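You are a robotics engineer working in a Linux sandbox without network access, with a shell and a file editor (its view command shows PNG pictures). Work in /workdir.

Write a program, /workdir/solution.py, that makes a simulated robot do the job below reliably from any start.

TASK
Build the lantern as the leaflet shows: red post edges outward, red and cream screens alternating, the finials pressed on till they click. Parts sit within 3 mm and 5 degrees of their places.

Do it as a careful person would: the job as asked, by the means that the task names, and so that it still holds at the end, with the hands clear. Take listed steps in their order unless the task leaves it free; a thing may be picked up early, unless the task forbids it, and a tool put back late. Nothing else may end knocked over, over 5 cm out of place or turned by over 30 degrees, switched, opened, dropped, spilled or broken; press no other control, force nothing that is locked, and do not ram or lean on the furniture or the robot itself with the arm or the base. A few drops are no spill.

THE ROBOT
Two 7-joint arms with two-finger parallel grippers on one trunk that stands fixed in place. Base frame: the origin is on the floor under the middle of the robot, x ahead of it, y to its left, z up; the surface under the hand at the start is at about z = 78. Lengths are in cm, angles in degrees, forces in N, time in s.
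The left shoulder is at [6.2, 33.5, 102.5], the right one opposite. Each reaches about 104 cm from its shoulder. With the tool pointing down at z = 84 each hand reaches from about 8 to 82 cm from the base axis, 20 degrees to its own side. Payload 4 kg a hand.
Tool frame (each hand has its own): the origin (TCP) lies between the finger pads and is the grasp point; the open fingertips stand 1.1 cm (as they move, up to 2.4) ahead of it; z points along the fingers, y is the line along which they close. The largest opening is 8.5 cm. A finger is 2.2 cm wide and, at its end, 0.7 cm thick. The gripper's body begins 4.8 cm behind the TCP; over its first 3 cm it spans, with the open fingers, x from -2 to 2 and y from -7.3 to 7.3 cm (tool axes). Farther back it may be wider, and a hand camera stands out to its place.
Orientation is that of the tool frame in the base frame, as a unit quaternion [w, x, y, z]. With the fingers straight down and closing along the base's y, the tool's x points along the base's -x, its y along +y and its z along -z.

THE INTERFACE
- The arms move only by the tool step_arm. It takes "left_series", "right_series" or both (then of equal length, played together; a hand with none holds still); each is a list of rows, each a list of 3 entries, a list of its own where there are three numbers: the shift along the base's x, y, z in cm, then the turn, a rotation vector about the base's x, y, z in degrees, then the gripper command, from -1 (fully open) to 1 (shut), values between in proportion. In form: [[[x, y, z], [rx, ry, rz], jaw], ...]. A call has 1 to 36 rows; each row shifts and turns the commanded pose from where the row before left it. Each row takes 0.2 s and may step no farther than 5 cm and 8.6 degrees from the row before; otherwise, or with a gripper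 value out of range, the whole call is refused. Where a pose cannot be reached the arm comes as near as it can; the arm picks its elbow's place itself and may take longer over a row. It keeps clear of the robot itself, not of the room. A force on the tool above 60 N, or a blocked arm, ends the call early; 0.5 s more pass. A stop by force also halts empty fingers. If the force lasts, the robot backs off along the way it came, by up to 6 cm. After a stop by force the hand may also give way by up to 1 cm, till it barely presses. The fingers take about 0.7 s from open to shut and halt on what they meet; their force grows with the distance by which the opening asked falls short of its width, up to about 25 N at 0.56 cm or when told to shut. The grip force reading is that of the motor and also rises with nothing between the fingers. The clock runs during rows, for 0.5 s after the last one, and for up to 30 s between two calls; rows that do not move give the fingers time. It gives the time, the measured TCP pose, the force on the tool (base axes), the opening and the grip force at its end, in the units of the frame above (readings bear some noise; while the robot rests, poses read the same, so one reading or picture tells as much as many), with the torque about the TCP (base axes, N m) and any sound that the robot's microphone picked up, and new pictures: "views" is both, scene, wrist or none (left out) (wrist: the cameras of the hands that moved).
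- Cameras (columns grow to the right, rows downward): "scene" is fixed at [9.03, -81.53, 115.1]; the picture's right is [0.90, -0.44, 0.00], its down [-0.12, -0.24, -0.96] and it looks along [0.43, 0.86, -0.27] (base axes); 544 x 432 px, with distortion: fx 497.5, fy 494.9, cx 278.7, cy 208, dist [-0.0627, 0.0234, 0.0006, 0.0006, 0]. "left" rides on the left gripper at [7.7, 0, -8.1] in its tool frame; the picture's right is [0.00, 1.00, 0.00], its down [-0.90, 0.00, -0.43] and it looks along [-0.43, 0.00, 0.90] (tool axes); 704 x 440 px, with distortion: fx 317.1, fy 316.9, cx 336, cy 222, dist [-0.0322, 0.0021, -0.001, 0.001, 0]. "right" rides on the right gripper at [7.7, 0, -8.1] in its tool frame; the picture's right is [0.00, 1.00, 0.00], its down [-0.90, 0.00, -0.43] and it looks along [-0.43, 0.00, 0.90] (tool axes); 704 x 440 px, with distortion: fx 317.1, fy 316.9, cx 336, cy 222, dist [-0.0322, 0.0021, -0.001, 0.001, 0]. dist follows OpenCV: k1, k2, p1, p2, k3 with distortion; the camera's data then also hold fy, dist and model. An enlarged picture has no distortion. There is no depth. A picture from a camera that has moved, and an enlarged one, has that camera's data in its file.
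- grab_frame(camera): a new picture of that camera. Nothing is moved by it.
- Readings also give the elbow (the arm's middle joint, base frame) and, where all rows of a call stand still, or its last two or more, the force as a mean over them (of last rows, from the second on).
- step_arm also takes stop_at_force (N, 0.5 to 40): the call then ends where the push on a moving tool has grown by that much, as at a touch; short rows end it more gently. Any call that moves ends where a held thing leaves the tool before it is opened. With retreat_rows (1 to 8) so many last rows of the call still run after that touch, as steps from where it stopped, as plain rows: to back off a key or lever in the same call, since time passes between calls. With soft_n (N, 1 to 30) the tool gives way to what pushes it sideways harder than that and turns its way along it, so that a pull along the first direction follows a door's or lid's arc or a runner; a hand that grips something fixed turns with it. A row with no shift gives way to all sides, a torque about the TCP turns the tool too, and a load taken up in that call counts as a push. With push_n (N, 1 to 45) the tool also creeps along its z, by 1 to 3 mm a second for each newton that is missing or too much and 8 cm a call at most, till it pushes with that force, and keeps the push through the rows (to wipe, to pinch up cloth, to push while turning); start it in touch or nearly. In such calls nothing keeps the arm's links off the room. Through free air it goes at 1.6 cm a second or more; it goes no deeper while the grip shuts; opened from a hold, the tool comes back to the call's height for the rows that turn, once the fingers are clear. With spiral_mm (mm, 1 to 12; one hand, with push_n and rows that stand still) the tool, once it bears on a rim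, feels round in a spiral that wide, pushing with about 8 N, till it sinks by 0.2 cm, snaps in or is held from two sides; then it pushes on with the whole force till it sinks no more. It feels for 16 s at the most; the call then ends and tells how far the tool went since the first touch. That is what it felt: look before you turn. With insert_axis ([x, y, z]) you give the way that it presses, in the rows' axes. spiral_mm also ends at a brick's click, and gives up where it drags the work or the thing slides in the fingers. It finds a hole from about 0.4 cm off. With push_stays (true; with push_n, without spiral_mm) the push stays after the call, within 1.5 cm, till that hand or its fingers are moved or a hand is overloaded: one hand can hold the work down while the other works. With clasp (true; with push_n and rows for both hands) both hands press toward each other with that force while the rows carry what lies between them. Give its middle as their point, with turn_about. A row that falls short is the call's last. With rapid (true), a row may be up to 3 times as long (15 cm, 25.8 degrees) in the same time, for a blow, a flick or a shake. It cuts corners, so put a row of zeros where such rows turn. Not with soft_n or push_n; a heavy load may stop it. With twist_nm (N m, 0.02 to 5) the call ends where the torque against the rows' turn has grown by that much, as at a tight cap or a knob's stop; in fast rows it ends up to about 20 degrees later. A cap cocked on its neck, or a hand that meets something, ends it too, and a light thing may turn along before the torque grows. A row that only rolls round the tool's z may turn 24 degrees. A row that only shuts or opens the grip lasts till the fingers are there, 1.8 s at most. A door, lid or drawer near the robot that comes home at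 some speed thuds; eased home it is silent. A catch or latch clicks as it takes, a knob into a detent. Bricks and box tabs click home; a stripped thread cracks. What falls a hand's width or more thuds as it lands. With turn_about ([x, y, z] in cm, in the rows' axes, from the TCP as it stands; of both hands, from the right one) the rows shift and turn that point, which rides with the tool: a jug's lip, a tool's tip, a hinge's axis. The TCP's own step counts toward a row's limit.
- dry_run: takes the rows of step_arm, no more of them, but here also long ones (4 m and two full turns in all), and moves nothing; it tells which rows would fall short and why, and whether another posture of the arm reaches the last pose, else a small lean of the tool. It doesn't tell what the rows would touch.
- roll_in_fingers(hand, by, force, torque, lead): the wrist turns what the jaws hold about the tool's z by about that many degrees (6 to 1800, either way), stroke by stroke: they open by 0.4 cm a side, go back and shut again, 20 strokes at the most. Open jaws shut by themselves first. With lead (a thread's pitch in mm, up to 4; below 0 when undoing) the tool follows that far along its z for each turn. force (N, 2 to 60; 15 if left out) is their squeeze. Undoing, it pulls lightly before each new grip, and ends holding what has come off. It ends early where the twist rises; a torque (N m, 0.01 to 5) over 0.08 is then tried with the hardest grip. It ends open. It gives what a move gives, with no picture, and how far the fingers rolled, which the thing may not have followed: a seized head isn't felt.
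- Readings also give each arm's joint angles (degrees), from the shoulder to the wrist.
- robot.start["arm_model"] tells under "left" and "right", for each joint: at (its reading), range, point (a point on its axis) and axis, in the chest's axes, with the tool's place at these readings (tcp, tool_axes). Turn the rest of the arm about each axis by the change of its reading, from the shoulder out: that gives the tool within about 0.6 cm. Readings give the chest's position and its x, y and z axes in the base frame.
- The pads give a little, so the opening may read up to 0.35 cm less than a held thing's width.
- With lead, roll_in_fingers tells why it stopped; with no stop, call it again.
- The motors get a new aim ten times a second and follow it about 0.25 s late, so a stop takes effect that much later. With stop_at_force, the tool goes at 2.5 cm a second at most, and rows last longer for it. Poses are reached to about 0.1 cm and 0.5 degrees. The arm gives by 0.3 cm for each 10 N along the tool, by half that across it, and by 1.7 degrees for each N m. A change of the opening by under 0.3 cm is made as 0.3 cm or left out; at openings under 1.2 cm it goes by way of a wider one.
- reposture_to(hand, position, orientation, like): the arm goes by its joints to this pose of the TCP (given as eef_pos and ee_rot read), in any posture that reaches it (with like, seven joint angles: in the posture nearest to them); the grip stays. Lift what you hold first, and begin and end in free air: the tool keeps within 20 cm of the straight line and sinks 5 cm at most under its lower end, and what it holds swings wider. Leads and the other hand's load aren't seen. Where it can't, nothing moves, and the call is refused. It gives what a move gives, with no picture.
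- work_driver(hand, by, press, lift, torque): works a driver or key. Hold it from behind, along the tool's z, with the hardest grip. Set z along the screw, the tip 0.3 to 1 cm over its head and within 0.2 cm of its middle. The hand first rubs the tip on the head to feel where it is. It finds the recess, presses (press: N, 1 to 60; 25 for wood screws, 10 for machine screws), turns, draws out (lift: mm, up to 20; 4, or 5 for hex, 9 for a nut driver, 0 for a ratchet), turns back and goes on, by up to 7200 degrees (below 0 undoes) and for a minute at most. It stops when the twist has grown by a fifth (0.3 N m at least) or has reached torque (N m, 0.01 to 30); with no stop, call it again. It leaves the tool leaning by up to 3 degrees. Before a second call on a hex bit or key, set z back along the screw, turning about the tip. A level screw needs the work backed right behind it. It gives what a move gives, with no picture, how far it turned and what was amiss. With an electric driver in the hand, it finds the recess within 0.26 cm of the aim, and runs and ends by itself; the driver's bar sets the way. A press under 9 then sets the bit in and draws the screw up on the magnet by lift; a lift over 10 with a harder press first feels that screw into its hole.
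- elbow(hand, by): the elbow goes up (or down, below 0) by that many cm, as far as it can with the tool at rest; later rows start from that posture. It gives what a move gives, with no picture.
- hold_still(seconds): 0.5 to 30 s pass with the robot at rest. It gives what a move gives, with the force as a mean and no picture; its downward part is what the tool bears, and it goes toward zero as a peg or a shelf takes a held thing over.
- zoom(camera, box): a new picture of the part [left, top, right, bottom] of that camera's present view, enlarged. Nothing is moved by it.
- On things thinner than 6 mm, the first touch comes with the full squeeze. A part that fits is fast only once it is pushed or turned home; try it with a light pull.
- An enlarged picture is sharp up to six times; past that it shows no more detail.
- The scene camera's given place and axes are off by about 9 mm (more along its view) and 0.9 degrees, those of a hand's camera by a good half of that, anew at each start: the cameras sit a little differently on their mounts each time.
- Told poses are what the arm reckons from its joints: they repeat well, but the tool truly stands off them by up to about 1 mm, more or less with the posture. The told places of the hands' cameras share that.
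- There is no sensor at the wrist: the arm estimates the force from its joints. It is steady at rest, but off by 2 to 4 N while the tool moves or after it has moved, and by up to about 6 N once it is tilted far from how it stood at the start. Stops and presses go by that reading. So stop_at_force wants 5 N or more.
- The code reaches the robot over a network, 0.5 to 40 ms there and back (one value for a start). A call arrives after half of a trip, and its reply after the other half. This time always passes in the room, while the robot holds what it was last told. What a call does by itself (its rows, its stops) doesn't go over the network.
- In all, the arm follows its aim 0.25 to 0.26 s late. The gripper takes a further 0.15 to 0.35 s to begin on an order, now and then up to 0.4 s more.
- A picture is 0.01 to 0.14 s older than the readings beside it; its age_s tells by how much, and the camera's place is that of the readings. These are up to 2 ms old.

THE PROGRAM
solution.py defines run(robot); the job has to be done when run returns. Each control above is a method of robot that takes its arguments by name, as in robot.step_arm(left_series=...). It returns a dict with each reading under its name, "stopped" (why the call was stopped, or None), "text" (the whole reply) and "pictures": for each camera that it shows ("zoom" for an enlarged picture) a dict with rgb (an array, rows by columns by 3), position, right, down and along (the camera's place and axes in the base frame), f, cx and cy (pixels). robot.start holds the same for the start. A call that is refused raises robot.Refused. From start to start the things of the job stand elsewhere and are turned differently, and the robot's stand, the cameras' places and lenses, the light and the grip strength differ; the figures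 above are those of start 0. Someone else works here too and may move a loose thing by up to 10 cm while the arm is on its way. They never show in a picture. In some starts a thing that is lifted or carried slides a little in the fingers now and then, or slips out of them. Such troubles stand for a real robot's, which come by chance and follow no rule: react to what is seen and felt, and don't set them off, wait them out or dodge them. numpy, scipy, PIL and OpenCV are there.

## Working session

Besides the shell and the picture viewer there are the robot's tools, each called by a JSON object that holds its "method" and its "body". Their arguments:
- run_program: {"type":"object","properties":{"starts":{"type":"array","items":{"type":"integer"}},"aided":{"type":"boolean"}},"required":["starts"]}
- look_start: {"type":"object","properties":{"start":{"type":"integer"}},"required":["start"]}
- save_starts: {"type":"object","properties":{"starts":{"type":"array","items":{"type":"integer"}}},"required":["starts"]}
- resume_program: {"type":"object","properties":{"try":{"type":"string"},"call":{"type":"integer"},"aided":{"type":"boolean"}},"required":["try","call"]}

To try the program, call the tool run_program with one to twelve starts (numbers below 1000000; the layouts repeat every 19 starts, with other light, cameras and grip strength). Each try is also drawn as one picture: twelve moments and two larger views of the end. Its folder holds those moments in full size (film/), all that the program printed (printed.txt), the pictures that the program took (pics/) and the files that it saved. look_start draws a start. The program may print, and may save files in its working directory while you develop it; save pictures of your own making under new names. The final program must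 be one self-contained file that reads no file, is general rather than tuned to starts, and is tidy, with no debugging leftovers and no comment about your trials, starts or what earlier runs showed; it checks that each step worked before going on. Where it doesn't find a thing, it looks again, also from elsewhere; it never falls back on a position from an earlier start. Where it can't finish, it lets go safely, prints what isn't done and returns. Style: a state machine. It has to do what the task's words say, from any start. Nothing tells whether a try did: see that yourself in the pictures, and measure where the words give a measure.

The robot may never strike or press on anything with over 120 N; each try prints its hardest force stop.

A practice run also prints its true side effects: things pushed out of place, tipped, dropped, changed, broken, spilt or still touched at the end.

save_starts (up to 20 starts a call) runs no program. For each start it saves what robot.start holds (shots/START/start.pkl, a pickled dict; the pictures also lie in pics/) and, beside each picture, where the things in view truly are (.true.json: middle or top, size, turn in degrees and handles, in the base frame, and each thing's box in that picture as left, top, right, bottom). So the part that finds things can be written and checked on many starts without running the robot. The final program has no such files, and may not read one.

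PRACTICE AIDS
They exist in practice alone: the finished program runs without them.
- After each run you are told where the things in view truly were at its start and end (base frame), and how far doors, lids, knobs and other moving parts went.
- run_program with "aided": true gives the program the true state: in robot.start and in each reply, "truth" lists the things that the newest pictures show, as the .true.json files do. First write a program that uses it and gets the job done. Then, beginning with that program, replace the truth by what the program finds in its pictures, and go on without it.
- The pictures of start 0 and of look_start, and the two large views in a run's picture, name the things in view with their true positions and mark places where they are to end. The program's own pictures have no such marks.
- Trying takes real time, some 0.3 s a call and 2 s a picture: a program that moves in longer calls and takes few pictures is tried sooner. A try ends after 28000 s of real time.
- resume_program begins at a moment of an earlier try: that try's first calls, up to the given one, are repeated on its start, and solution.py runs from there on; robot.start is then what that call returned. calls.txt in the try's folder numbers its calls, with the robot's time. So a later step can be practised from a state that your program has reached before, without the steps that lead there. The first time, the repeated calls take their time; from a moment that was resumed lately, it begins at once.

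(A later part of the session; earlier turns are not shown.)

```bash
cd /workdir; cat src/d_arm.py src/e_parts.py
```

```text
# ---------------------------------------------------------------------------------- arms

UPPER_ARM, FOREARM, WRIST = 42.1, 31.4, 30.95
NEAREST, FARTHEST = 26.0, 73.0      # the wrist from the shoulder
MARGIN = 2.0                        # room left round things on the way
ROW_SHIFT, ROW_TURN, ROWS = 4.5, 8.2, 36


class Setback(Exception):
    """Something did not go as planned."""


class Rig:
    """The robot and its newest readings."""

    def __init__(self, robot):
        self.robot, self.reading, self.clicks = robot, robot.start, 0

    def call(self, name, **arguments):
        try:
            reply = getattr(self.robot, name)(**arguments)
        except self.robot.Refused as refusal:
            raise Setback(f"{name} was refused: {refusal}") from refusal
        if "left_eef_pos" in reply:
            self.reading = reply
        heard = [line for line in reply["text"].splitlines() if "heard" in line]
        self.clicks += any("snap" in line or "click" in line for line in heard)
        return reply


def blend(start, goal, way_round=0):
    """The poses from start to goal, as a function of the share of the way.

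    The fingers' direction swings the short way; the roll about them may go the long way round.
    """
    def parts(pose):
        swung = swing(-UP, pose.axis)
        return rotvec_of(swung), azimuth(swung.T @ -pose.R[:, 0])

    (swing0, yaw0), (swing1, yaw1) = parts(start), parts(goal)
    roll = wrap(yaw1 - yaw0)
    roll -= way_round * math.copysign(360, roll)

    def at(share):
        axes = turn(swing0 + share * (swing1 - swing0)) @ tool_axes(yaw0 + share * roll)
        return Pose(start.p + share * (goal.p - start.p), axes)

    return at, math.hypot(roll, norm(swing1 - swing0))


def leg(start, goal, way_round=0, stride=2.0):
    """Poses from start (left out) to goal, near enough together to be checked."""
    at, angle = blend(start, goal, way_round)
    count = max(1, math.ceil(norm(goal.p - start.p) / stride), math.ceil(angle / 7.5))
    return [at((k + 1) / count) for k in range(count)]


def paced(start, poses):
    """The same way as rows the arm can take, easing in and out."""
    poses = [start] + poses
    lengths = [max(norm(b.p - a.p) / ROW_SHIFT, a.angle_to(b) / ROW_TURN, 1e-6) for a, b in zip(poses, poses[1:])]
    marks = np.r_[0, np.cumsum(lengths)]
    for count in itertools.count(1):
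        speeds = np.minimum(1, 0.4 * np.minimum(np.arange(count) + 1, count - np.arange(count)))
        if speeds.sum() >= marks[-1]:
            break
    rows = []
    for mark in np.cumsum(speeds) / speeds.sum() * marks[-1]:
        k = min(np.searchsorted(marks, mark), len(lengths)) - 1
        rows.append(blend(poses[k], poses[k + 1])[0]((mark - marks[k]) / lengths[k]))
    return rows


def rows_through(start, legs):
    """Rows along the legs, with a row of rest at each corner."""
    rows = []
    for poses in legs:
        last = rows[-1] if rows else start
        if len(poses) > 1 or norm(poses[0].p - last.p) > 0.03 or last.angle_to(poses[0]) > 0.2:
            rows += paced(last, poses) + poses[-1:]
    return rows or legs[-1]


class Arm:
    """One arm with its gripper and camera."""

    def __init__(self, rig, side):
        self.rig, self.side = rig, side
        self.sign = 1 if side == "left" else -1
        start = rig.reading
        chest = Pose(start["chest position"], np.transpose(start["chest axes"]))
        column, shoulder = start["arm_model"][side]["point"][:2]
        self.shoulder = chest @ [column[0], column[1], shoulder[2]]
        picture = start["pictures"][side]
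        self.lens = self.pose.inv() @ picture["position"]
        self.gaze = self.pose.R.T @ picture["along"]
        self.mount = Pose()         # correction of the camera's told place
        self.wood = None            # the trays' colour in this camera
        self.gap = OPEN             # the opening asked for
        self.load = None            # the thing held, in the tool frame
        self.width = 0.0            # the opening on it
        self.dropped_at = None      # where a part slipped out
        self.latest = None          # the newest whole picture
        self.rest = Pose(self.shoulder + vec(33, 8 * self.sign, 8), tool_axes(-60 * self.sign + 180))

    def read(self, name):
        return self.rig.reading[f"{self.side}_{name}"]

    @property
    def pose(self):
        w, x, y, z = self.read("ee_rot")
        return Pose(self.read("eef_pos"), Rotation.from_quat([x, y, z, w]).as_matrix())

    @property
    def held(self):
        return self.load.at(self.pose @ self.load.pose)

    def balls(self, gap=None):
        if self.load:
            return np.vstack([hand_balls(self.width), self.load.balls])
        return hand_balls(max(self.gap, gap or 0))

    # kinematics

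    def joints(self, poses):
        """The joint angles with the elbow on top, and the wrist's distance from the shoulder."""
        def angle(a, b, about):
            return np.degrees(np.arctan2((np.cross(a, b) * about).sum(-1), (a * b).sum(-1)))

        axes = np.array([pose.R for pose in poses])
        fingers = axes[:, :, 2]
        to_wrist = np.array([pose.p for pose in poses]) - WRIST * fingers - self.shoulder
        line, span = unit(to_wrist), np.clip(norm(to_wrist), 12, 73.4)[:, None]
        hinge = unit(np.cross(UP, line))
        foot = (UPPER_ARM ** 2 - FOREARM ** 2 + span ** 2) / (2 * span)
        upper = unit(foot * line + np.sqrt(UPPER_ARM ** 2 - foot ** 2) * np.cross(line, hinge))
        fore = unit(span * line - UPPER_ARM * upper)
        bend = unit(np.cross(fore, fingers))
        angles = np.column_stack([-np.degrees(np.arctan2(line[:, 1], line[:, 0])), angle(UP, upper, hinge),
                                  0 * line[:, 0], angle(upper, fore, hinge), angle(hinge, bend, fore),
                                  angle(fore, fingers, bend), angle(bend, -axes[:, :, 1], fingers)])
        angles[:, ::2] *= self.sign
        return angles, norm(to_wrist)

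    def strain(self, poses, moving=False):
        """0 for easy poses, 1 at the edge of what the arm can do.  A way is followed from
        the present joint angles on, so that no wrist joint is wound past its end."""
        angles, span = self.joints(poses)
        rolls = angles[:, [4, 6]]
        if moving:
            rolls = np.unwrap(rolls, period=360, axis=0)
            rolls += 360 * np.round((np.array(self.read("joint angles"))[[4, 6]] - rolls[0]) / 360)
        shares = [(NEAREST + 5 - span) / 5, (span - FARTHEST + 7) / 7, (np.abs(rolls[:, 0]) - 115) / 40,
                  (45 - angles[:, 5]) / 25, (angles[:, 5] - 104) / 11, (np.abs(rolls[:, 1]) - 125) / 70]
        return np.maximum(np.max(shares, axis=0), 0)

    def within_reach(self, pose):
        """The pose, leaned outward if it is too far or shifted outward if it is too near."""
        to_wrist = pose.p - WRIST * pose.axis - self.shoulder
        if norm(to_wrist) > FARTHEST - 1:
            outward = pose.p - self.shoulder
            cosine = (outward @ outward + WRIST ** 2 - (FARTHEST - 1) ** 2) / (2 * norm(outward) * WRIST)
            lean = angle_between(pose.axis, outward) - math.degrees(math.acos(min(cosine, 1)))
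            return pose.turned(turn(unit(np.cross(pose.axis, outward)) * lean), pose.p)
        level = norm(to_wrist[:2])
        least = math.sqrt(max((NEAREST + 2) ** 2 - to_wrist[2] ** 2, 15 ** 2))
        return pose.shifted(np.r_[to_wrist[:2], 0] / level * max(least - level, 0))

    # motion

    def rows(self, start, poses):
        jaw = float(np.clip(1 - 2 * self.gap / OPEN, -1, 1))
        return [[(b.p - a.p).tolist(), rotvec_of(b.R @ a.R.T).tolist(), jaw] for a, b in zip([start] + poses, poses)]

    def follow(self, poses, **options):
        """Goes through the poses, a row each; tells whether something stopped it."""
        rows = self.rows(self.pose, poses)
        for first in range(0, len(rows), ROWS):
            reply = self.rig.call("step_arm", **{f"{self.side}_series": rows[first:first + ROWS]}, **options)
            self.check_load()
            if reply["stopped"]:
                return True
        return False

    def check_load(self):
        if self.load and self.read("opening") < 0.5 * self.width:
            self.dropped_at, self.load = self.pose.p, None
            raise Setback("the part slipped out of the fingers")

    def arrive(self, rows):
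        goal = rows[-1]
        if self.follow(rows):
            raise Setback(f"the {self.side} hand was stopped on its way")
        if norm(self.pose.p - goal.p) > 0.8 or self.pose.angle_to(goal) > 4:
            raise Setback(f"the {self.side} hand fell short")

    def move(self, *goals):
        """Short straight moves through room known to be free."""
        self.arrive(rows_through(self.pose, [leg(a, b) for a, b in zip([self.pose, *goals], goals)]))

    def feel(self, goal, force, careful=(0.0, 1.0)):
        """Goes straight toward the goal till it meets that force, slowly over its first and
        last stretch; gives the distance left."""
        start = self.pose
        at, length = blend(start, goal)[0], max(norm(goal.p - start.p), 1e-3)
        marks = [0.0]
        while marks[-1] < length:
            fast = min(1.0, length - careful[1] - marks[-1]) if marks[-1] >= careful[0] else 0
            marks.append(marks[-1] + max(0.2, fast))
        self.follow([at(min(mark / length, 1)) for mark in marks[1:]], stop_at_force=force)
        return float((goal.p - self.pose.p) @ (goal.p - start.p)) / length

    def set_gap(self, gap):
        """Moves the fingers alone; gives the opening they come to."""
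        self.gap = min(gap, OPEN)
        self.follow([self.pose])
        return self.read("opening")

    def let_go(self, gap):
        self.load = None
        self.set_gap(gap)

    def spiral(self):
        """Feels round for the hole under a held part that bears on its rim."""
        self.follow([self.pose], push_n=12, spiral_mm=3, insert_axis=[0, 0, -1])

    def ways(self, goal, balls, obstacles):
        """Ways to the goal that keep clear of the obstacles, lowest first, as lists of legs."""
        start = self.pose
        room = np.minimum(clearance(balls, [start, goal], obstacles), MARGIN) - 0.2
        ease = max(1.0, *(self.strain([start, goal]) + 0.05))
        for rise, way_round in itertools.product((None, 0, 3, 6, 9, 13, 17, 22, 28), (0, 1)):
            if rise is None:
                legs = [leg(start, goal, way_round)]
                from_ends = np.array([[norm(pose.p - end.p) for end in (start, goal)] for pose in legs[0]])
                needs = [np.minimum((room + 0.3 * from_ends).min(1), MARGIN - 0.2)]
            else:
                height = max(start.p[2], goal.p[2]) + rise
                corners = [start, start.raised(height - start.p[2]), goal.raised(height - goal.p[2]), goal]
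                legs = [leg(a, b, way) for a, b, way in zip(corners, corners[1:], (0, way_round, 0))]
                needs = [min(room[0], 0.6), MARGIN - 0.2, min(room[1], 0.6)]
            legs = [[self.within_reach(pose) for pose in poses] for poses in legs]
            legs[-1][-1] = goal
            strain = self.strain([start] + sum(legs, []), moving=True)
            if strain[1:].max() <= max(ease, strain[0] + 0.05) and all(
                    np.all(clearance(balls, poses, obstacles) >= need) for poses, need in zip(legs, needs)):
                yield legs

    def travel(self, goal, obstacles, gap=None):
        """Goes to the goal round the obstacles, bringing empty fingers to that opening."""
        if norm(goal.p - self.pose.p) < 0.15 and goal.angle_to(self.pose) < 0.6 and gap in (None, self.gap):
            return
        for attempt in range(2):
            for legs in itertools.islice(self.ways(goal, self.balls(gap), obstacles), 3):
                rows = rows_through(self.pose, legs)
                if self.can_follow(rows):
                    self.gap = self.gap if gap is None else gap
                    self.arrive(rows)
                    return
            if attempt == 0:
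                self.unwind(obstacles)
        raise Setback(f"the {self.side} arm finds no way there")

    def can_follow(self, poses):
        stride = math.ceil(len(poses) / ROWS)
        rows = self.rows(self.pose, poses[::-stride][::-1])
        return "fall short" not in self.rig.call("dry_run", **{f"{self.side}_series": rows})["text"]

    def is_wound(self):
        """Whether the elbow has wandered far from the top."""
        actual = np.array(self.read("joint angles"))
        plain = self.joints([self.pose])[0][0]
        return abs(actual[2]) > 110 or np.abs(wrap(actual - plain)[4:]).max() > 22

    def unwind(self, obstacles):
        """Rises into free air and takes the posture with the elbow on top."""
        for rise in range(0, 40, 4):
            high = self.within_reach(self.pose.raised(rise))
            if clearance(self.balls(), [high], obstacles, 12)[0] >= 10:
                break
        if rise:
            self.move(high)
        upright = self.within_reach(Pose(high.p, swing(high.axis, -UP) @ high.R))
        goal = min((upright.turned(turn([0, 0, yaw]), upright.p) for yaw in (0, 30, -30, 60, -60)),
                   key=lambda pose: round(self.strain([pose])[0], 1))
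        x, y, z, w = Rotation.from_matrix(goal.R).as_quat()
        self.rig.call("reposture_to", hand=self.side, position=goal.p.tolist(), orientation=[w, x, y, z],
                      like=self.joints([goal])[0][0].tolist())
        self.check_load()

    # camera

    def view_of(self, picture):
        return View(picture, self.pose, self.read("opening"), self.lens, self.mount)

    def look(self):
        self.latest = self.view_of(self.rig.call("grab_frame", camera=self.side)["pictures"][self.side])
        return self.latest

    def zoom(self, point, size):
        """An enlarged picture, size cm high, round a point of the newest whole picture."""
        whole = self.latest
        high = np.clip(size * whole.scale(point), whole.size[1] / 6, whole.size[1])
        half = whole.size * high / whole.size[1] / 2
        centre = np.clip(whole.project(point), half, whole.size - half)
        box = [int(value) for value in np.r_[centre - half, centre + half]]
        return self.view_of(self.rig.call("zoom", camera=self.side, box=box)["pictures"]["zoom"])

    def see_load(self, views, others):
        """Measures how the part sits in the fingers; it may have slid between the pads."""
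        pads = self.pose @ Pose([0, 0, fingertip(self.width) - 1])
        held, score = fit(self.held, views, (0.08, 0.04, 0.1, 0.3, 0.7, 0.7), others, pads)
        slid, better = fit(self.held, views, (0.5, 0.05, 0.8, 0.5, 6, 1), others, pads)
        if better > score + 0.08:
            held, score = slid, better
        if score > 0.35:
            self.load = held.at(self.pose.inv() @ held.pose)

    def sees(self, pose, points, others):
        """The share of the points that the camera would show from that pose of the tool."""
        eye, blocks = pose @ self.lens, [Thing(fingers_shape(self.width if self.load else self.gap), pose), *others]
        if self.load:
            blocks.append(self.load.at(pose @ self.load.pose))
        seen = unit(points - eye) @ (pose.R @ self.gaze) > math.cos(math.radians(32))
        for thing in blocks:
            seen &= ~thing.hides(points, eye, 0.1 if thing not in others else -0.05)
        return seen.mean()

    def facing(self, point, distance, yaw, tilt):
        """The tool's pose with the camera that far from the point and looking at it."""
        axes = tool_axes(yaw, tilt)
        return Pose(point - axes @ (distance * self.gaze + self.lens), axes)


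# ------------------------------------------------------------ how each kind of part is handled

class Grasp:
    """A way to take a part: the tool's pose in the part's frame, and the openings."""

    def __init__(self, tip, fingers, closing, width, spare, cost=0.0):
        self.tool = Pose(tip - fingertip(width) * fingers,
                         np.column_stack([np.cross(closing, fingers), closing, fingers]))
        self.width, self.gap, self.cost = width, min(width + spare, OPEN), cost
        self.direct = True          # fit for setting the part in, not just for moving it


X, Y, Z = np.eye(3)


def both_ways(tip, fingers, closing, *rest, direct=True):
    """A grasp, and the same with the camera on the other side.  To set a part in, the camera
    must not be on the side of its foot."""
    grasps = [Grasp(tip, fingers, sign * closing, *rest) for sign in (1, -1)]
    for grasp in grasps:
        grasp.direct = direct and grasp.tool.R[2, 0] > -0.3
    return grasps


def tipped(fingers, toward, angle):
    return math.cos(math.radians(angle)) * fingers + math.sin(math.radians(angle)) * toward


def pad_dip(angle):
    """How far a pad's corner lies under the middle of its tip when the fingers are tipped."""
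    return 1.1 * abs(math.sin(math.radians(angle)))


class Kind:
    """A kind of part.  Heights are those of the part over its seat."""

    name, shape, hand = "", None, "left"
    entry = hover = 0.0     # where it begins to go in; where it waits and is looked at
    release = -0.4          # how far down the hand heads with it
    lift = 3.0              # what frees it from where it lay
    gate = 4.0              # how far back from a grasp the fingers are clear of it
    height = 0.0
    symmetry = 360          # the least turn about z that changes nothing
    close_up = 6.0          # the size of a close look at it
    least_agreement = 0.5

    def fit_loose(self, part, views, others, scale=1.0):
        """A loose part's pose, from a guess that is good to some millimetres."""
        raise NotImplementedError

    def grasps(self, part):
        raise NotImplementedError

    def focus(self, part):
        """What to enlarge before taking it, and how large."""
        return part.middle, self.close_up

    def nearest_turn(self, seated, held):
        """Of the like poses in a seat, the one nearest to how the part is held."""
        return min((seated.spun(yaw) for yaw in range(0, 360, self.symmetry)), key=held.angle_to)


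class RoundKind(Kind):
    """A part that is round about its axis and may stand or lie."""

    symmetry = 15
    radius = waist = 0.0    # waist: the middle of its thick part along the axis
    rock = 0.0              # how far its top may be propped up as it lies

    def resting(self, centre, direction=None):
        """Standing, or lying with its top toward that heading, its waist at the centre."""
        pose = Pose(centre) if direction is None else Pose.lying(centre, direction)
        return Thing(self.shape, pose @ Pose([0, 0, -self.waist]))

    def nearest_turn(self, seated, held):
        return Pose(seated.p, swing(held.axis, UP) @ held.R)

    def fitter(self, part, views, others, scale=1.0):
        side = 0.28 * self.radius * scale
        lying = (0.04 * self.rock, side, side, 8 * scale, self.rock, 0)
        slack = lying if part.lying else (side, side, 0.05, 1, 1, 0)
        return Fit(part, views, slack, others, part.pose @ Pose([0, 0, self.waist]))

    def fit_loose(self, part, views, others, scale=1.0):
        return best_fit([self.fitter(part, views, others, scale)])

    def from_above(self, height, width, spare):
        """Grasps on a standing part, the fingers' lowest corner at that height."""
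        grasps = []
        for yaw, tilt in itertools.product(range(0, 360, 30), (0, 25, -25)):
            fingers = tipped(-Z, heading(yaw), tilt)
            tip = (height + pad_dip(tilt)) * Z + heading(yaw) * (0.45 * self.radius * np.sign(tilt))
            grasps.append(Grasp(tip, fingers, heading(yaw + 90), width, spare, abs(tilt) / 25))
        return grasps


class Candle(RoundKind):
    name, shape = "candle", CANDLE
    entry, hover, gate, height, close_up = WELL_DEPTH, 3.0, 6.0, CANDLE_HEIGHT, 13.0
    least_match = 1.55
    radius, waist, rock = CANDLE_RADIUS, CANDLE_BODY / 2, 7.0

    def grasps(self, part):
        if not part.lying:
            return self.from_above(2.6, 3.95, 1.8)
        grasps = []
        for tilt in (30, 40, 20, 10, 0, -15, -30):
            tip = vec(-1.5 + pad_dip(tilt), 0, 3.2 if tilt >= 20 else 2.8)
            grasps += both_ways(tip, tipped(-X, -Z, tilt), Y, 3.95, 1.5, abs(tilt - 35) / 25, direct=tilt >= 20)
        return grasps

    def likeness(self, light, red, yellow):
        return ramp(yellow, -0.09, -0.2) * ramp(light, -0.55, -0.25) * ramp(red, 0.25, 0.1)


class Finial(RoundKind):
    name, shape = "finial", FINIAL
    entry, hover, release, gate, height = PIN - RING_THICK, 2.6, 0.45, 2.8, FINIAL_HEIGHT
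    radius, waist, rock = FINIAL_RADIUS, 1.0, 1.0
    least_agreement, least_match = 0.42, 1.2

    def grasps(self, part):
        if not part.lying:
            return self.from_above(0.3, 1.78, 1.0)
        grasps = []
        for tilt in (30, 40, 20, 0, -20, -35):
            low = -FINIAL_RADIUS + 0.15 + pad_dip(tilt)
            for along in ((0.8, 1.1) if tilt >= 20 else (0.75, 0.2, 1.4)):
                grasps += both_ways(vec(low, 0, along), tipped(-X, -Z, tilt), Y, 1.78, 0.9,
                                    abs(tilt - 30) / 25 + abs(along - 0.8), direct=tilt >= 20)
        for tilt, aside in itertools.product((0, 20, -20, 35, -35), (0, 0.5, -0.5)):
            tip = vec(-FINIAL_RADIUS + 0.15 + pad_dip(tilt), aside + tilt / 100, FINIAL_HEIGHT / 2)
            grasps += both_ways(tip, tipped(-X, Y, tilt), Z, 2.45, 0.9, 2 + abs(tilt) / 40 + abs(aside), direct=False)
        return grasps

    def likeness(self, light, red, yellow):
        return ramp(yellow, 0.1, 0.3) * ramp(red, 0.45, 0.3) * ramp(light, -1.9, -1.4)


class Post(Kind):
    name, shape = "post", POST
    entry, hover, lift, gate, height = TENON, 2.6, 2.6, 6.0, POST_BODY + PIN

    def fit_loose(self, part, views, others, scale=1.0):
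        """Fits it both ways round, as its tenon allows; the red edge decides."""
        fits = []
        for yaw in (0, 180):
            guess = part.at(part.pose.spun(yaw))
            found, score = fit(guess, views, (0.15 * scale, 0.15 * scale, 0.03, 0.3, 0.3, 2), others)
            fits.append((score + 0.5 * self.red_edge(found, views, others), score, found))
        _, score, found = max(fits, key=lambda each: each[0])
        return found, score

    @staticmethod
    def red_edge(part, views, others):
        """The share of the red edge's place that looks red."""
        line = part.pose @ np.linspace([0.7, 0, 1], [0.7, 0, POST_BODY - 0.5], 30)
        shares = []
        for view in views:
            colours = view.colours(line + 0.12 * unit(view.eye - line), [*others, part])
            shares += list(colours[:, 0] > 2 * colours[:, 1] + 15)
        return np.mean(shares) if len(shares) > 8 else 0.3

    def focus(self, part):
        return part.pose @ [0, 0, POST_BODY - 0.5], 7.0

    def grasps(self, part):
        return both_ways(vec(-0.13, 0, 8.4), -Z, X, 1.73, 1.6)


class Screen(Kind):
    name, shape, hand = "screen", SCREEN, "right"
    entry, hover, height, symmetry, close_up = POST_BODY, POST_BODY + PIN + 0.9, SCREEN_HEIGHT, 180, 12.0

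    def fit_loose(self, part, views, others, scale=1.0):
        return fit(part, views, (0.08 * scale, 0.25 * scale, 0.03, 0.15, 1.0 * scale, 0.7), others)

    def focus(self, part):
        return part.pose @ [0, 0, SCREEN_HEIGHT], 10.0

    def grasps(self, part):
        return both_ways(vec(0, 0, SCREEN_HEIGHT - 3.4), -Z, X, 0.39, 2.0)

    @staticmethod
    def colour(part, views, others):
        """"red" or "cream", or None where too little of its panel shows."""
        grid = itertools.product((-0.25, 0.25), np.linspace(-2.5, 2.5, 9), np.linspace(3, 10.6, 12))
        points = part.pose @ list(grid)
        facing = [view for view in views if abs(unit(view.eye - part.middle) @ part.pose.R[:, 0]) > 0.15]
        colours = np.vstack([np.zeros((0, 3))] + [view.colours(points, [*others, part]) for view in facing])
        if len(colours) < 20:
            return None
        red = np.mean(colours[:, 0] > 1.7 * colours[:, 1])
        return "red" if red > 0.55 else "cream" if red < 0.4 else None


class Ring(Kind):
    name, shape, hand = "ring", RING, "right"
    entry, hover, gate, height, symmetry, close_up = PIN, 3.2, 2.5, RING_THICK, 60, None

    def fit_loose(self, part, views, others, scale=1.0):
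        return fit(part, views, (0.25 * scale, 0.25 * scale, 0.05, 0.2, 0.2, 1.5 * scale), others)

    def grasps(self, part):
        grasps = []
        for yaw, (depth, cost) in itertools.product(range(30, 360, 60), ((-0.6, 0), (0.15, 2))):
            grasps += both_ways(6.8 * heading(yaw) + depth * Z, -Z, heading(yaw), 3.33, 2.0, cost)
        return grasps


CANDLES, POSTS, SCREENS, RINGS, FINIALS = Candle(), Post(), Screen(), Ring(), Finial()
KIND_OF = {kind.shape: kind for kind in (CANDLES, POSTS, SCREENS, RINGS, FINIALS)}


class Seat:
    """Where a part belongs, in the base's frame."""

    def __init__(self, kind, radius, yaw, height, colour=None):
        self.kind, self.colour = kind, colour
        self.pose = Pose.flat(radius * heading(yaw) + height * UP, yaw)
        self.filled = self.pressed = False
        self.failures = 0

    @property
    def name(self):
        return f"{self.colour} {self.kind.name}" if self.colour else self.kind.name


def leaflet():
    """The leaflet's steps, each a list of seats."""
    return [[Seat(CANDLES, 0, 0, -WELL_DEPTH)],
            [Seat(POSTS, SOCKET_RADIUS, yaw, 0) for yaw in range(0, 360, 60)],
            [Seat(SCREENS, BAY_RADIUS, yaw, 0, "red") for yaw in range(30, 360, 120)],
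            [Seat(SCREENS, BAY_RADIUS, yaw, 0, "cream") for yaw in range(90, 360, 120)],
            [Seat(RINGS, 0, 0, POST_BODY)],
            [Seat(FINIALS, SOCKET_RADIUS, yaw, POST_BODY + RING_THICK) for yaw in range(0, 360, 60)]]
```

```bash
cd /workdir; cat src/f_bench.py src/g_plan.py
```

```text
# ------------------------------------------------------------------ what stands on the table

SOCKETS = [placed(rectangle(-0.55, 0.55, -0.45, 0.45), 60 * k, (SOCKET_RADIUS, 0))[::-1] for k in range(6)]
BASE_LOOPS = [polygon(9.7), polygon(2.12, 12)[::-1], *SOCKETS]
RING_LOOPS = [polygon(9.8), polygon(5.73, 6, 30)[::-1], *SOCKETS]
BARE_WOOD = {"left": ((-18, -7), (-12, -7), (-15, 1), (-15, 7)), "right": ((-6, -8.5), (-6, 8.5), (8, -8.5), (8, 8.5))}
WORK_AREA = (10, -62), (92, 58)


def ramp(value, zero, one):
    return np.clip((value - zero) / (one - zero), 0, 1)


def tint(rgb, wood):
    """How much lighter, redder and yellower than the trays' wood."""
    ratio = np.log((rgb + 6) / (wood + 6))
    return ratio[..., 1], ratio[..., 0] - ratio[..., 1], ratio[..., 1] - ratio[..., 2]


def patch(centre, radius, height):
    return np.array([[centre[0] + x, centre[1] + y, height]
                     for x, y in itertools.product(np.linspace(-radius, radius, 7), repeat=2)])


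def find_flat(shape, loops, height, rise, yaws, views, others=()):
    """A thing whose outline lies at that height, rise over its origin; None if not seen."""
    matches = [Plan(view, height, *WORK_AREA, 0.33, others).match(loops, yaws) for view in views]
    fits = [Fit(Thing(shape, pose.raised(-rise)), views, (0.5, 0.5, 0.3, 0.4, 0.4, 2), others)
            for pose, score in matches if score > 0.25]
    thing, score = best_fit(fits) if fits else (None, 0)
    return thing.at(Pose.flat([*thing.pose.p[:2], height - rise], thing.pose.yaw)) if score > 0.6 else None


class Bench:
    """The trays, the lantern so far and the loose parts, as last seen."""

    def __init__(self):
        self.trays = {}
        self.base = None
        self.loose = []
        self.steps = leaflet()
        self.fences = []

    @property
    def seats(self):
        return [seat for step in self.steps for seat in step]

    def seated(self, seat):
        return Thing(seat.kind.shape, self.base.pose @ seat.pose, seat.colour)

    def lantern(self):
        return [self.base] + [self.seated(seat) for seat in self.seats if seat.filled] if self.base else []

    def finished(self, place):
        """The trays and the whole lantern, its base at that pose."""
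        parts = [Thing(seat.kind.shape, place @ seat.pose) for seat in self.seats if seat.kind is not CANDLES]
        return [*self.trays.values(), Thing(BASE, place), *parts]

    def top(self):
        """How high the lantern stands over its base."""
        return max([0] + [seat.pose.p[2] + seat.kind.height for seat in self.seats if seat.filled])

    def things(self):
        return [*self.trays.values(), *self.lantern(), *self.loose]

    def parts(self, kind, colour=None):
        return [part for part in self.loose if part.shape is kind.shape and part.colour == colour]

    def lacks(self, kind):
        """How many parts of that kind are still needed and not known."""
        needed = sum(seat.kind is kind and not seat.filled for seat in self.seats)
        return needed - sum(part.shape is kind.shape for part in self.loose)

    def floor_at(self, point):
        """The height of the table, tray or base under the point."""
        heights = [TABLE_Z]
        for thing in [*self.trays.values(), *self.lantern()[:1]]:
            local = thing.pose.inv() @ point
            heights += [thing.pose.p[2] + prism.high for prism in thing.shape.prisms
                        if np.ptp(prism.plan, axis=0).min() > 3 and prism.distance(np.r_[local[:2], prism.low + 0.1]) < 0]
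        return max(heights)

    def fence_in(self):
        """Keeps the hands high beside the trays and behind the base, where other things stand."""
        left, right = self.trays["left"].pose, self.trays["right"].pose
        self.fences = [Thing(Shape().solid(rectangle(-25, 40, 21, 60), 0, 11), left),
                       Thing(Shape().solid(rectangle(-20, 40, -60, -13), 0, 8), right)]
        behind = max(self.base.pose.p[0] + 13, (left @ [7.5, -11, 0])[0])
        sides = (right @ [24, 15, 0])[1], (left @ [6.5, -5, 0])[1]
        stand = Shape()
        for distance, height in ((0, 6), (4, 13), (9, 26)):
            stand.solid(rectangle(behind + distance, behind + 35, *sides), 0, height)
        self.fences.append(Thing(stand, Pose([0, 0, TABLE_Z])))

    def rack(self, kind):
        """The parts of that kind, where their tray would hold them."""
        if kind is POSTS:
            tray, places = "left", [Pose.flat([x, y, RACK_TOP], -90) for x, y in RACK_PLACES]
        else:
            tray, places = "right", [Pose([x, y, BOARD]) for x, y in SLOT_PLACES]
        return [Thing(kind.shape, self.trays[tray].pose @ place) for place in places]

    def is_new(self, part):
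        return all(other.shape is not part.shape or norm(other.middle - part.middle) > 1.5
                   for other in self.things())

    def calibrate(self, arm, kind, views):
        """Measures the arm's camera on its tray or the ring, then notes what the tray holds."""
        racked = self.parts(kind)
        if len(views) < 3:
            raise Setback(f"the {arm.side} camera can't be brought round its tray")
        ring = kind is SCREENS and find_flat(RING, RING_LOOPS, TABLE_Z + RING_REST + RING_THICK, RING_THICK,
                                             range(0, 60, 3), views, racked)
        for _ in range(2):
            target, arm.mount = measure_mount(ring or self.trays[arm.side], views, racked, arm.mount)
            if ring:
                ring = target
                self.loose = [ring] + racked
            self.spot_tray(arm.side, views)
        tray = self.trays[arm.side]
        bare = tray.pose @ np.vstack([patch(place, 2, BOARD) for place in BARE_WOOD[arm.side]])
        arm.wood = np.median(np.vstack([view.colours(bare, self.loose) for view in views]), axis=0)
        self.loose = [part for part in self.loose if part not in racked]
        self.spot_racked(kind, views)

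    def spot_tray(self, side, views):
        shape, board = (POST_TRAY, POST_BOARD) if side == "left" else (SCREEN_TRAY, SCREEN_BOARD)
        tray = find_flat(shape, [board], TABLE_Z + BOARD, BOARD, range(-40, 41, 2), views, self.loose)
        if tray:
            self.trays[side] = tray
        return tray is not None

    def spot(self, kind, arm):
        """Notes the loose parts of that kind in the arm's newest picture."""
        if isinstance(kind, RoundKind):
            self.spot_round(kind, arm)
        elif kind is RINGS:
            self.spot_ring(arm.latest)
        else:
            self.spot_tray(kind.hand, [arm.latest])
            self.spot_racked(kind, [arm.latest])

    def spot_racked(self, kind, views):
        """Notes the posts or screens that stand in their tray."""
        places = [part for part in self.rack(kind) if self.is_new(part)]
        for place in places:
            others = self.things() + [other for other in places if other is not place]
            others = [other for other in others if norm(other.pose.p - place.pose.p) > 1]
            part, score = kind.fit_loose(place, views, others)
            if kind is SCREENS:
                part.colour = kind.colour(part, views, others)
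            if score > kind.least_agreement and (part.colour or kind is POSTS):
                self.loose.append(part)

    def spot_ring(self, view):
        others = [thing for thing in self.things() if thing.shape is not SCREEN_TRAY]
        finds = []
        for rest in (RING_REST, BOARD, 0):
            ring = find_flat(RING, RING_LOOPS, TABLE_Z + rest + RING_THICK, RING_THICK, range(0, 60, 3), [view], others)
            if ring:
                finds.append(RINGS.fit_loose(ring, [view], others))
        if finds:
            self.loose.append(max(finds, key=lambda each: each[1])[0])

    def likeness(self, kind, view, wood, middle, span, fineness):
        """A plan round the middle, and how much each cell of it looks like that kind of part."""
        low, high = np.maximum(middle[:2] - span, WORK_AREA[0]), np.minimum(middle[:2] + span, WORK_AREA[1])
        others = [thing for thing in self.things() if thing.shape not in (POST_TRAY, SCREEN_TRAY)]
        plan = Plan(view, TABLE_Z + BOARD / 2 + kind.radius, low, high, kind.radius / fineness, others)
        if self.base:
            plan.valid &= ~plan.behind(self.base.at(self.base.pose.raised(-0.01)))
        likeness = np.float32(kind.likeness(*tint(plan.rgb, wood)) * plan.valid)
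        disc = cv2.getStructuringElement(cv2.MORPH_ELLIPSE, (int(0.7 * fineness) | 1,) * 2)
        return plan, cv2.morphologyEx(likeness, cv2.MORPH_CLOSE, disc)

    def spot_round(self, kind, arm):
        """Notes the candle or the finials in the arm's newest picture: blobs of the right
        colour and size, each then tried in an enlarged picture, standing and lying."""
        view = arm.latest
        plan, likeness = self.likeness(kind, view, arm.wood, view.eye, 30, 6)
        blobs = cv2.GaussianBlur(likeness, (0, 0), 3.5) - cv2.GaussianBlur(likeness, (0, 0), 11)
        peaks = np.argwhere((blobs == ndimage.maximum_filter(blobs, 9)) & (blobs > 0.2))
        for peak in sorted(peaks, key=lambda at: -blobs[tuple(at)])[:len(self.parts(kind)) + self.lacks(kind) + 3]:
            point = plan.point(*peak)
            known = any(thing.hides(point[None], view.eye, 0.1)[0] for thing in self.parts(kind) + self.fences)
            if self.lacks(kind) > 0 and not known:
                part = self.identify(kind, arm.zoom(point, kind.close_up), arm.wood, point)
                if part and self.is_new(part):
                    self.loose.append(part)

    def identify(self, kind, view, wood, point):
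        """The round part that shows on the sight line through the point, or None."""
        plan, likeness = self.likeness(kind, view, wood, point, 4 * kind.radius, 12)
        others, guesses, finds = self.things(), [], []
        floors = (TABLE_Z, TABLE_Z + BOARD, TABLE_Z + RACK_TOP, TABLE_Z + BASE_HEIGHT)
        for floor, direction in itertools.product(floors, (None, *range(0, 360, 15))):
            centre = at_height(view.eye, point, floor + (kind.waist if direction is None else kind.radius))
            if any(abs(self.floor_at(centre + kind.radius * heading(yaw)) - floor) < 0.06 for yaw in range(0, 360, 60)):
                part, overlap = plan.overlap(kind.resting(centre, direction), likeness, 10)
                centre = part.pose @ [0, 0, kind.waist]
                free = all(other.distance(centre) > 0.6 * kind.radius for other in others if other.shape is POST)
                if free and abs(self.floor_at(centre) - floor) < 0.06:
                    guesses.append((overlap, part))
        while guesses and len(finds) < 4:
            guess = max(guesses, key=lambda each: (not each[1].lying, each[0]))[1]
            guesses = [each for each in guesses if angle_between(each[1].pose.axis, guess.pose.axis) > 40]
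            finds.append(self.match_round(kind, guess, view, plan, likeness))
        match, part = max(finds, key=lambda each: each[0], default=(0, None))
        return part if match > kind.least_match else None

    def match_round(self, kind, guess, view, plan, likeness):
        """Fits a round part; gives how well its edges, its colour and its flame bear it out."""
        others = self.things()
        part, score = kind.fit_loose(guess, [view], others, 0.8)
        flame = agreement(Thing(FLAME, part.pose), [view], [*others, part]) if kind is CANDLES else 0
        return score + plan.overlap(part, likeness, 1)[1] + flame / 2, part

    def confirm(self, part, views, wood):
        """Sees whether a loose part is still there; gives it as it now shows, or forgets it."""
        kind = KIND_OF[part.shape]
        self.loose.remove(part)
        if isinstance(kind, RoundKind):
            plan, likeness = self.likeness(kind, views[-1], wood, part.middle, 4 * kind.radius, 12)
            match, part = self.match_round(kind, part, views[-1], plan, likeness)
            there = match > kind.least_match - 0.1
        else:
            part, score = kind.fit_loose(part, views, self.things())
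            there = score > kind.least_agreement
        if there:
            self.loose.append(part)
        return part if there else None

    def refit_base(self, views, others=(), scale=1.0):
        """Fits the lantern as it stands; tells whether it was about where it was thought to be."""
        shape, shown = Shape().add(BASE, Pose()), (POSTS, RINGS, FINIALS)
        for seat in self.seats:
            if seat.filled and seat.kind in shown:
                shape.add(seat.kind.shape, seat.pose)
        others = [*others, *self.loose, *(self.seated(seat) for seat in self.seats
                                          if seat.filled and seat.kind not in shown)]
        slack = (0.15 * scale, 0.15 * scale, 0.04, 0.05, 0.05, 0.8 * scale)
        found, score = fit(Thing(shape, self.base.pose), views, slack, others)
        if score > 0.5:
            self.base = Thing(BASE, Pose.flat([*found.pose.p[:2], TABLE_Z + BASE_HEIGHT], found.pose.yaw))
        return score > 0.5

    def spot_base(self, view, others=()):
        """Finds the base afresh; of its six like turns, the one nearest to the last."""
        others = [*others, *(part for part in self.loose if part.shape in (POST, SCREEN, RING))]
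        if any(seat.filled and seat.kind is RINGS for seat in self.seats):
            top = TABLE_Z + BASE_HEIGHT + POST_BODY + RING_THICK
            found = find_flat(RING, RING_LOOPS, top, RING_THICK, range(0, 60, 3), [view], others)
        else:
            found = find_flat(BASE, BASE_LOOPS, TABLE_Z + BASE_HEIGHT, 0, range(0, 60, 3), [view], others)
        if found:
            last = self.base.pose.yaw if self.base else 0
            yaw = last + wrap(found.pose.yaw - last, 60)
            self.base = Thing(BASE, Pose.flat([*found.pose.p[:2], TABLE_Z + BASE_HEIGHT], yaw))
        return found is not None

    def pinned(self, seat, views, others):
        """A finial's seat, centred on the pin as it shows."""
        pose = self.seated(seat).pose
        pin, score = fit(Thing(POST_PIN, pose.raised(-POST_BODY - RING_THICK)), views[-1:],
                         (0.07, 0.07, 0.02, 0, 0, 0), [*others, self.seated(self.steps[4][0])])
        return Pose([*pin.pose.p[:2], pose.p[2]], pose.R) if score > 0.5 else pose

    def is_seated(self, seat, views):
        """Whether the part shows in its seat; one that is hidden is taken on trust."""
        part = self.seated(seat)
        others = [thing for thing in self.things() if thing.shape is not part.shape
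                  or norm(thing.pose.p - part.pose.p) > 0.1]
        if not traces_of(part, views, others, 0):
            return seat.filled
        found, score = fit(part, views, (0.1, 0.1, 0.15, 0.5, 0.5, 1), others, Pose(part.middle, part.pose.R))
        return score > 0.4 and norm(found.middle - part.middle) < 0.35


# ------------------------------------------------------------------------- choosing poses

STAND_OFF = 7.0         # how far back from a grasp the hand looks
BARRED = 100.0          # the cost of what cannot be done
LAY_PLACES = [(x, y) for x in (-18, -14.5, -11) for y in (-8.3, -5.2, 14.5)] + [(-14.5, 1), (-14.5, 6), (-6, 15)]


def effort(arm, *series):
    """For each index, the cost of the hardest of the series' poses."""
    strain = np.max([arm.strain(poses) for poses in series], axis=0)
    return strain ** 2 + BARRED * (strain > 1)


def crowding(gaps, least, ample):
    return 2 * ramp(gaps, ample, least) + BARRED * (gaps < least)


def vantage(arm, point, distance, obstacles, tilts=(-25, -12), yaws=range(0, 360, 20)):
    """An easy pose from which the camera shows the point and what lies round it."""
    poses = [arm.within_reach(arm.facing(point, distance, yaw, tilt)) for yaw in yaws for tilt in tilts]
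    costs = effort(arm, poses) + crowding(clearance(arm.balls(), poses, obstacles), 1.0, 3.0)
    around = patch(point, 6, point[2] + 2)
    costs += [arm.pose.angle_to(pose) / 150 + 2 * (1 - arm.sees(pose, around, [])) for pose in poses]
    return poses[costs.argmin()] if costs.min() < BARRED else None


def taking_cost(arm, part, grasp, obstacles):
    kind, pick = KIND_OF[part.shape], part.pose @ grasp.tool
    way = [pick] + [arm.within_reach(pick.backed(back)) for back in (1.2, kind.gate, STAND_OFF)]
    cost = grasp.cost + effort(arm, [pick], way[-1:])[0]
    if cost >= BARRED:
        return cost
    closing = np.vstack([hand_balls(grasp.gap), hand_balls(grasp.width)])
    tight = min(clearance(closing, [pick], obstacles)[0], clearance(hand_balls(grasp.gap), way, [*obstacles, part]).min())
    roomy = clearance(hand_balls(grasp.gap), [pose.raised(0.5) for pose in way], obstacles).min()
    hidden = 1 - arm.sees(way[-1], patch(kind.focus(part)[0], 0.6, kind.focus(part)[0][2]), obstacles)
    return cost + BARRED * (tight < 0.06) + 2 * ramp(roomy, 0.6, 0) + 3 * hidden


def placings(arm, kind, goal, load, gap, obstacles):
    """The tool's poses that put a part held in that way at the goal, and their costs."""
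    poses = [goal.spun(yaw) @ load.inv() for yaw in range(0, 360, kind.symmetry)]
    low = [pose.raised(max(kind.release, 0)) for pose in poses]
    gaps = np.minimum(*(clearance(hand_balls(gap), each, obstacles)
                        for each in (low, [pose.backed(kind.gate) for pose in low])))
    return poses, effort(arm, poses, [pose.raised(kind.hover) for pose in poses]) + crowding(gaps, 0.05, 0.5)


def best_take(arm, parts, obstacles, goal=None):
    """The cost, part and grasp of the easiest take, for setting the part at the goal if one is given."""
    options = [(taking_cost(arm, part, grasp, [other for other in obstacles if other is not part]), part, grasp)
               for part in parts for grasp in KIND_OF[part.shape].grasps(part)]
    best = (BARRED, None, None)
    for cost, part, grasp in sorted(options, key=lambda option: option[0]):
        if cost >= best[0]:
            break
        if goal and grasp.direct:
            others = [other for other in obstacles if other is not part]
            cost += placings(arm, KIND_OF[part.shape], goal, grasp.tool.inv(), grasp.gap, others)[1].min()
        elif goal:
            cost += 6
        if cost < best[0]:
            best = (cost, part, grasp)
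    return best


def lay_place(arm, grasp, lying, bench, obstacles, later):
    """Where to put the round part in the hand down, so that it is easy to take among the later obstacles."""
    kind, best = KIND_OF[arm.load.shape], (BARRED, None)
    for place, direction in itertools.product(LAY_PLACES, range(0, 360, 45)):
        centre = bench.trays["left"].pose @ [*place, 0]
        centre[2] = bench.floor_at(centre) + (kind.radius if lying else kind.waist)
        part = kind.resting(centre, direction if lying else None)
        part = part if lying else part.at(part.pose.spun(direction))
        if clearance(part.balls, [Pose(0.5 * UP)], [*obstacles, *later])[0] < 0.4:
            continue
        cost = taking_cost(arm, part, grasp, obstacles)
        if cost < best[0]:
            cost += min(taking_cost(arm, part, each, later) for each in kind.grasps(part) if each.direct)
        if cost < best[0]:
            best = (cost, part)
    return best[1]


def base_place(bench, arms):
    """The nearest pose of the base in which both arms reach all of the lantern."""
    def overreach(point):
        return max(norm((point - arms[side].shoulder)[:2]) - most for side, most in (("left", 58.5), ("right", 55.0)))

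    base = bench.base
    if overreach(base.pose.p) <= 0:
        return base.pose
    edge = (bench.trays["left"].pose @ [POST_BOARD[0, 0], POST_BOARD[0, 1], 0])[0]
    poses = [base.pose.shifted(vec(x, y, 0)) for x in np.arange(0, -30, -0.5) for y in np.arange(-10, 10.1, 0.5)]
    poses = [pose for pose in poses if overreach(pose.p) < -1.2 and pose.p[0] > edge + 2]
    for pose in sorted(poses, key=lambda pose: norm(pose.p - base.pose.p)):
        rims = np.array([each @ BASE.balls[:, :3] for each in [base.pose, *leg(base.pose, pose)]])
        room = np.min([tray.distance(rims).min(1) for tray in bench.trays.values()], axis=0)
        if room.min() >= min(room[0], 1.0):
            return pose
    return base.pose
```

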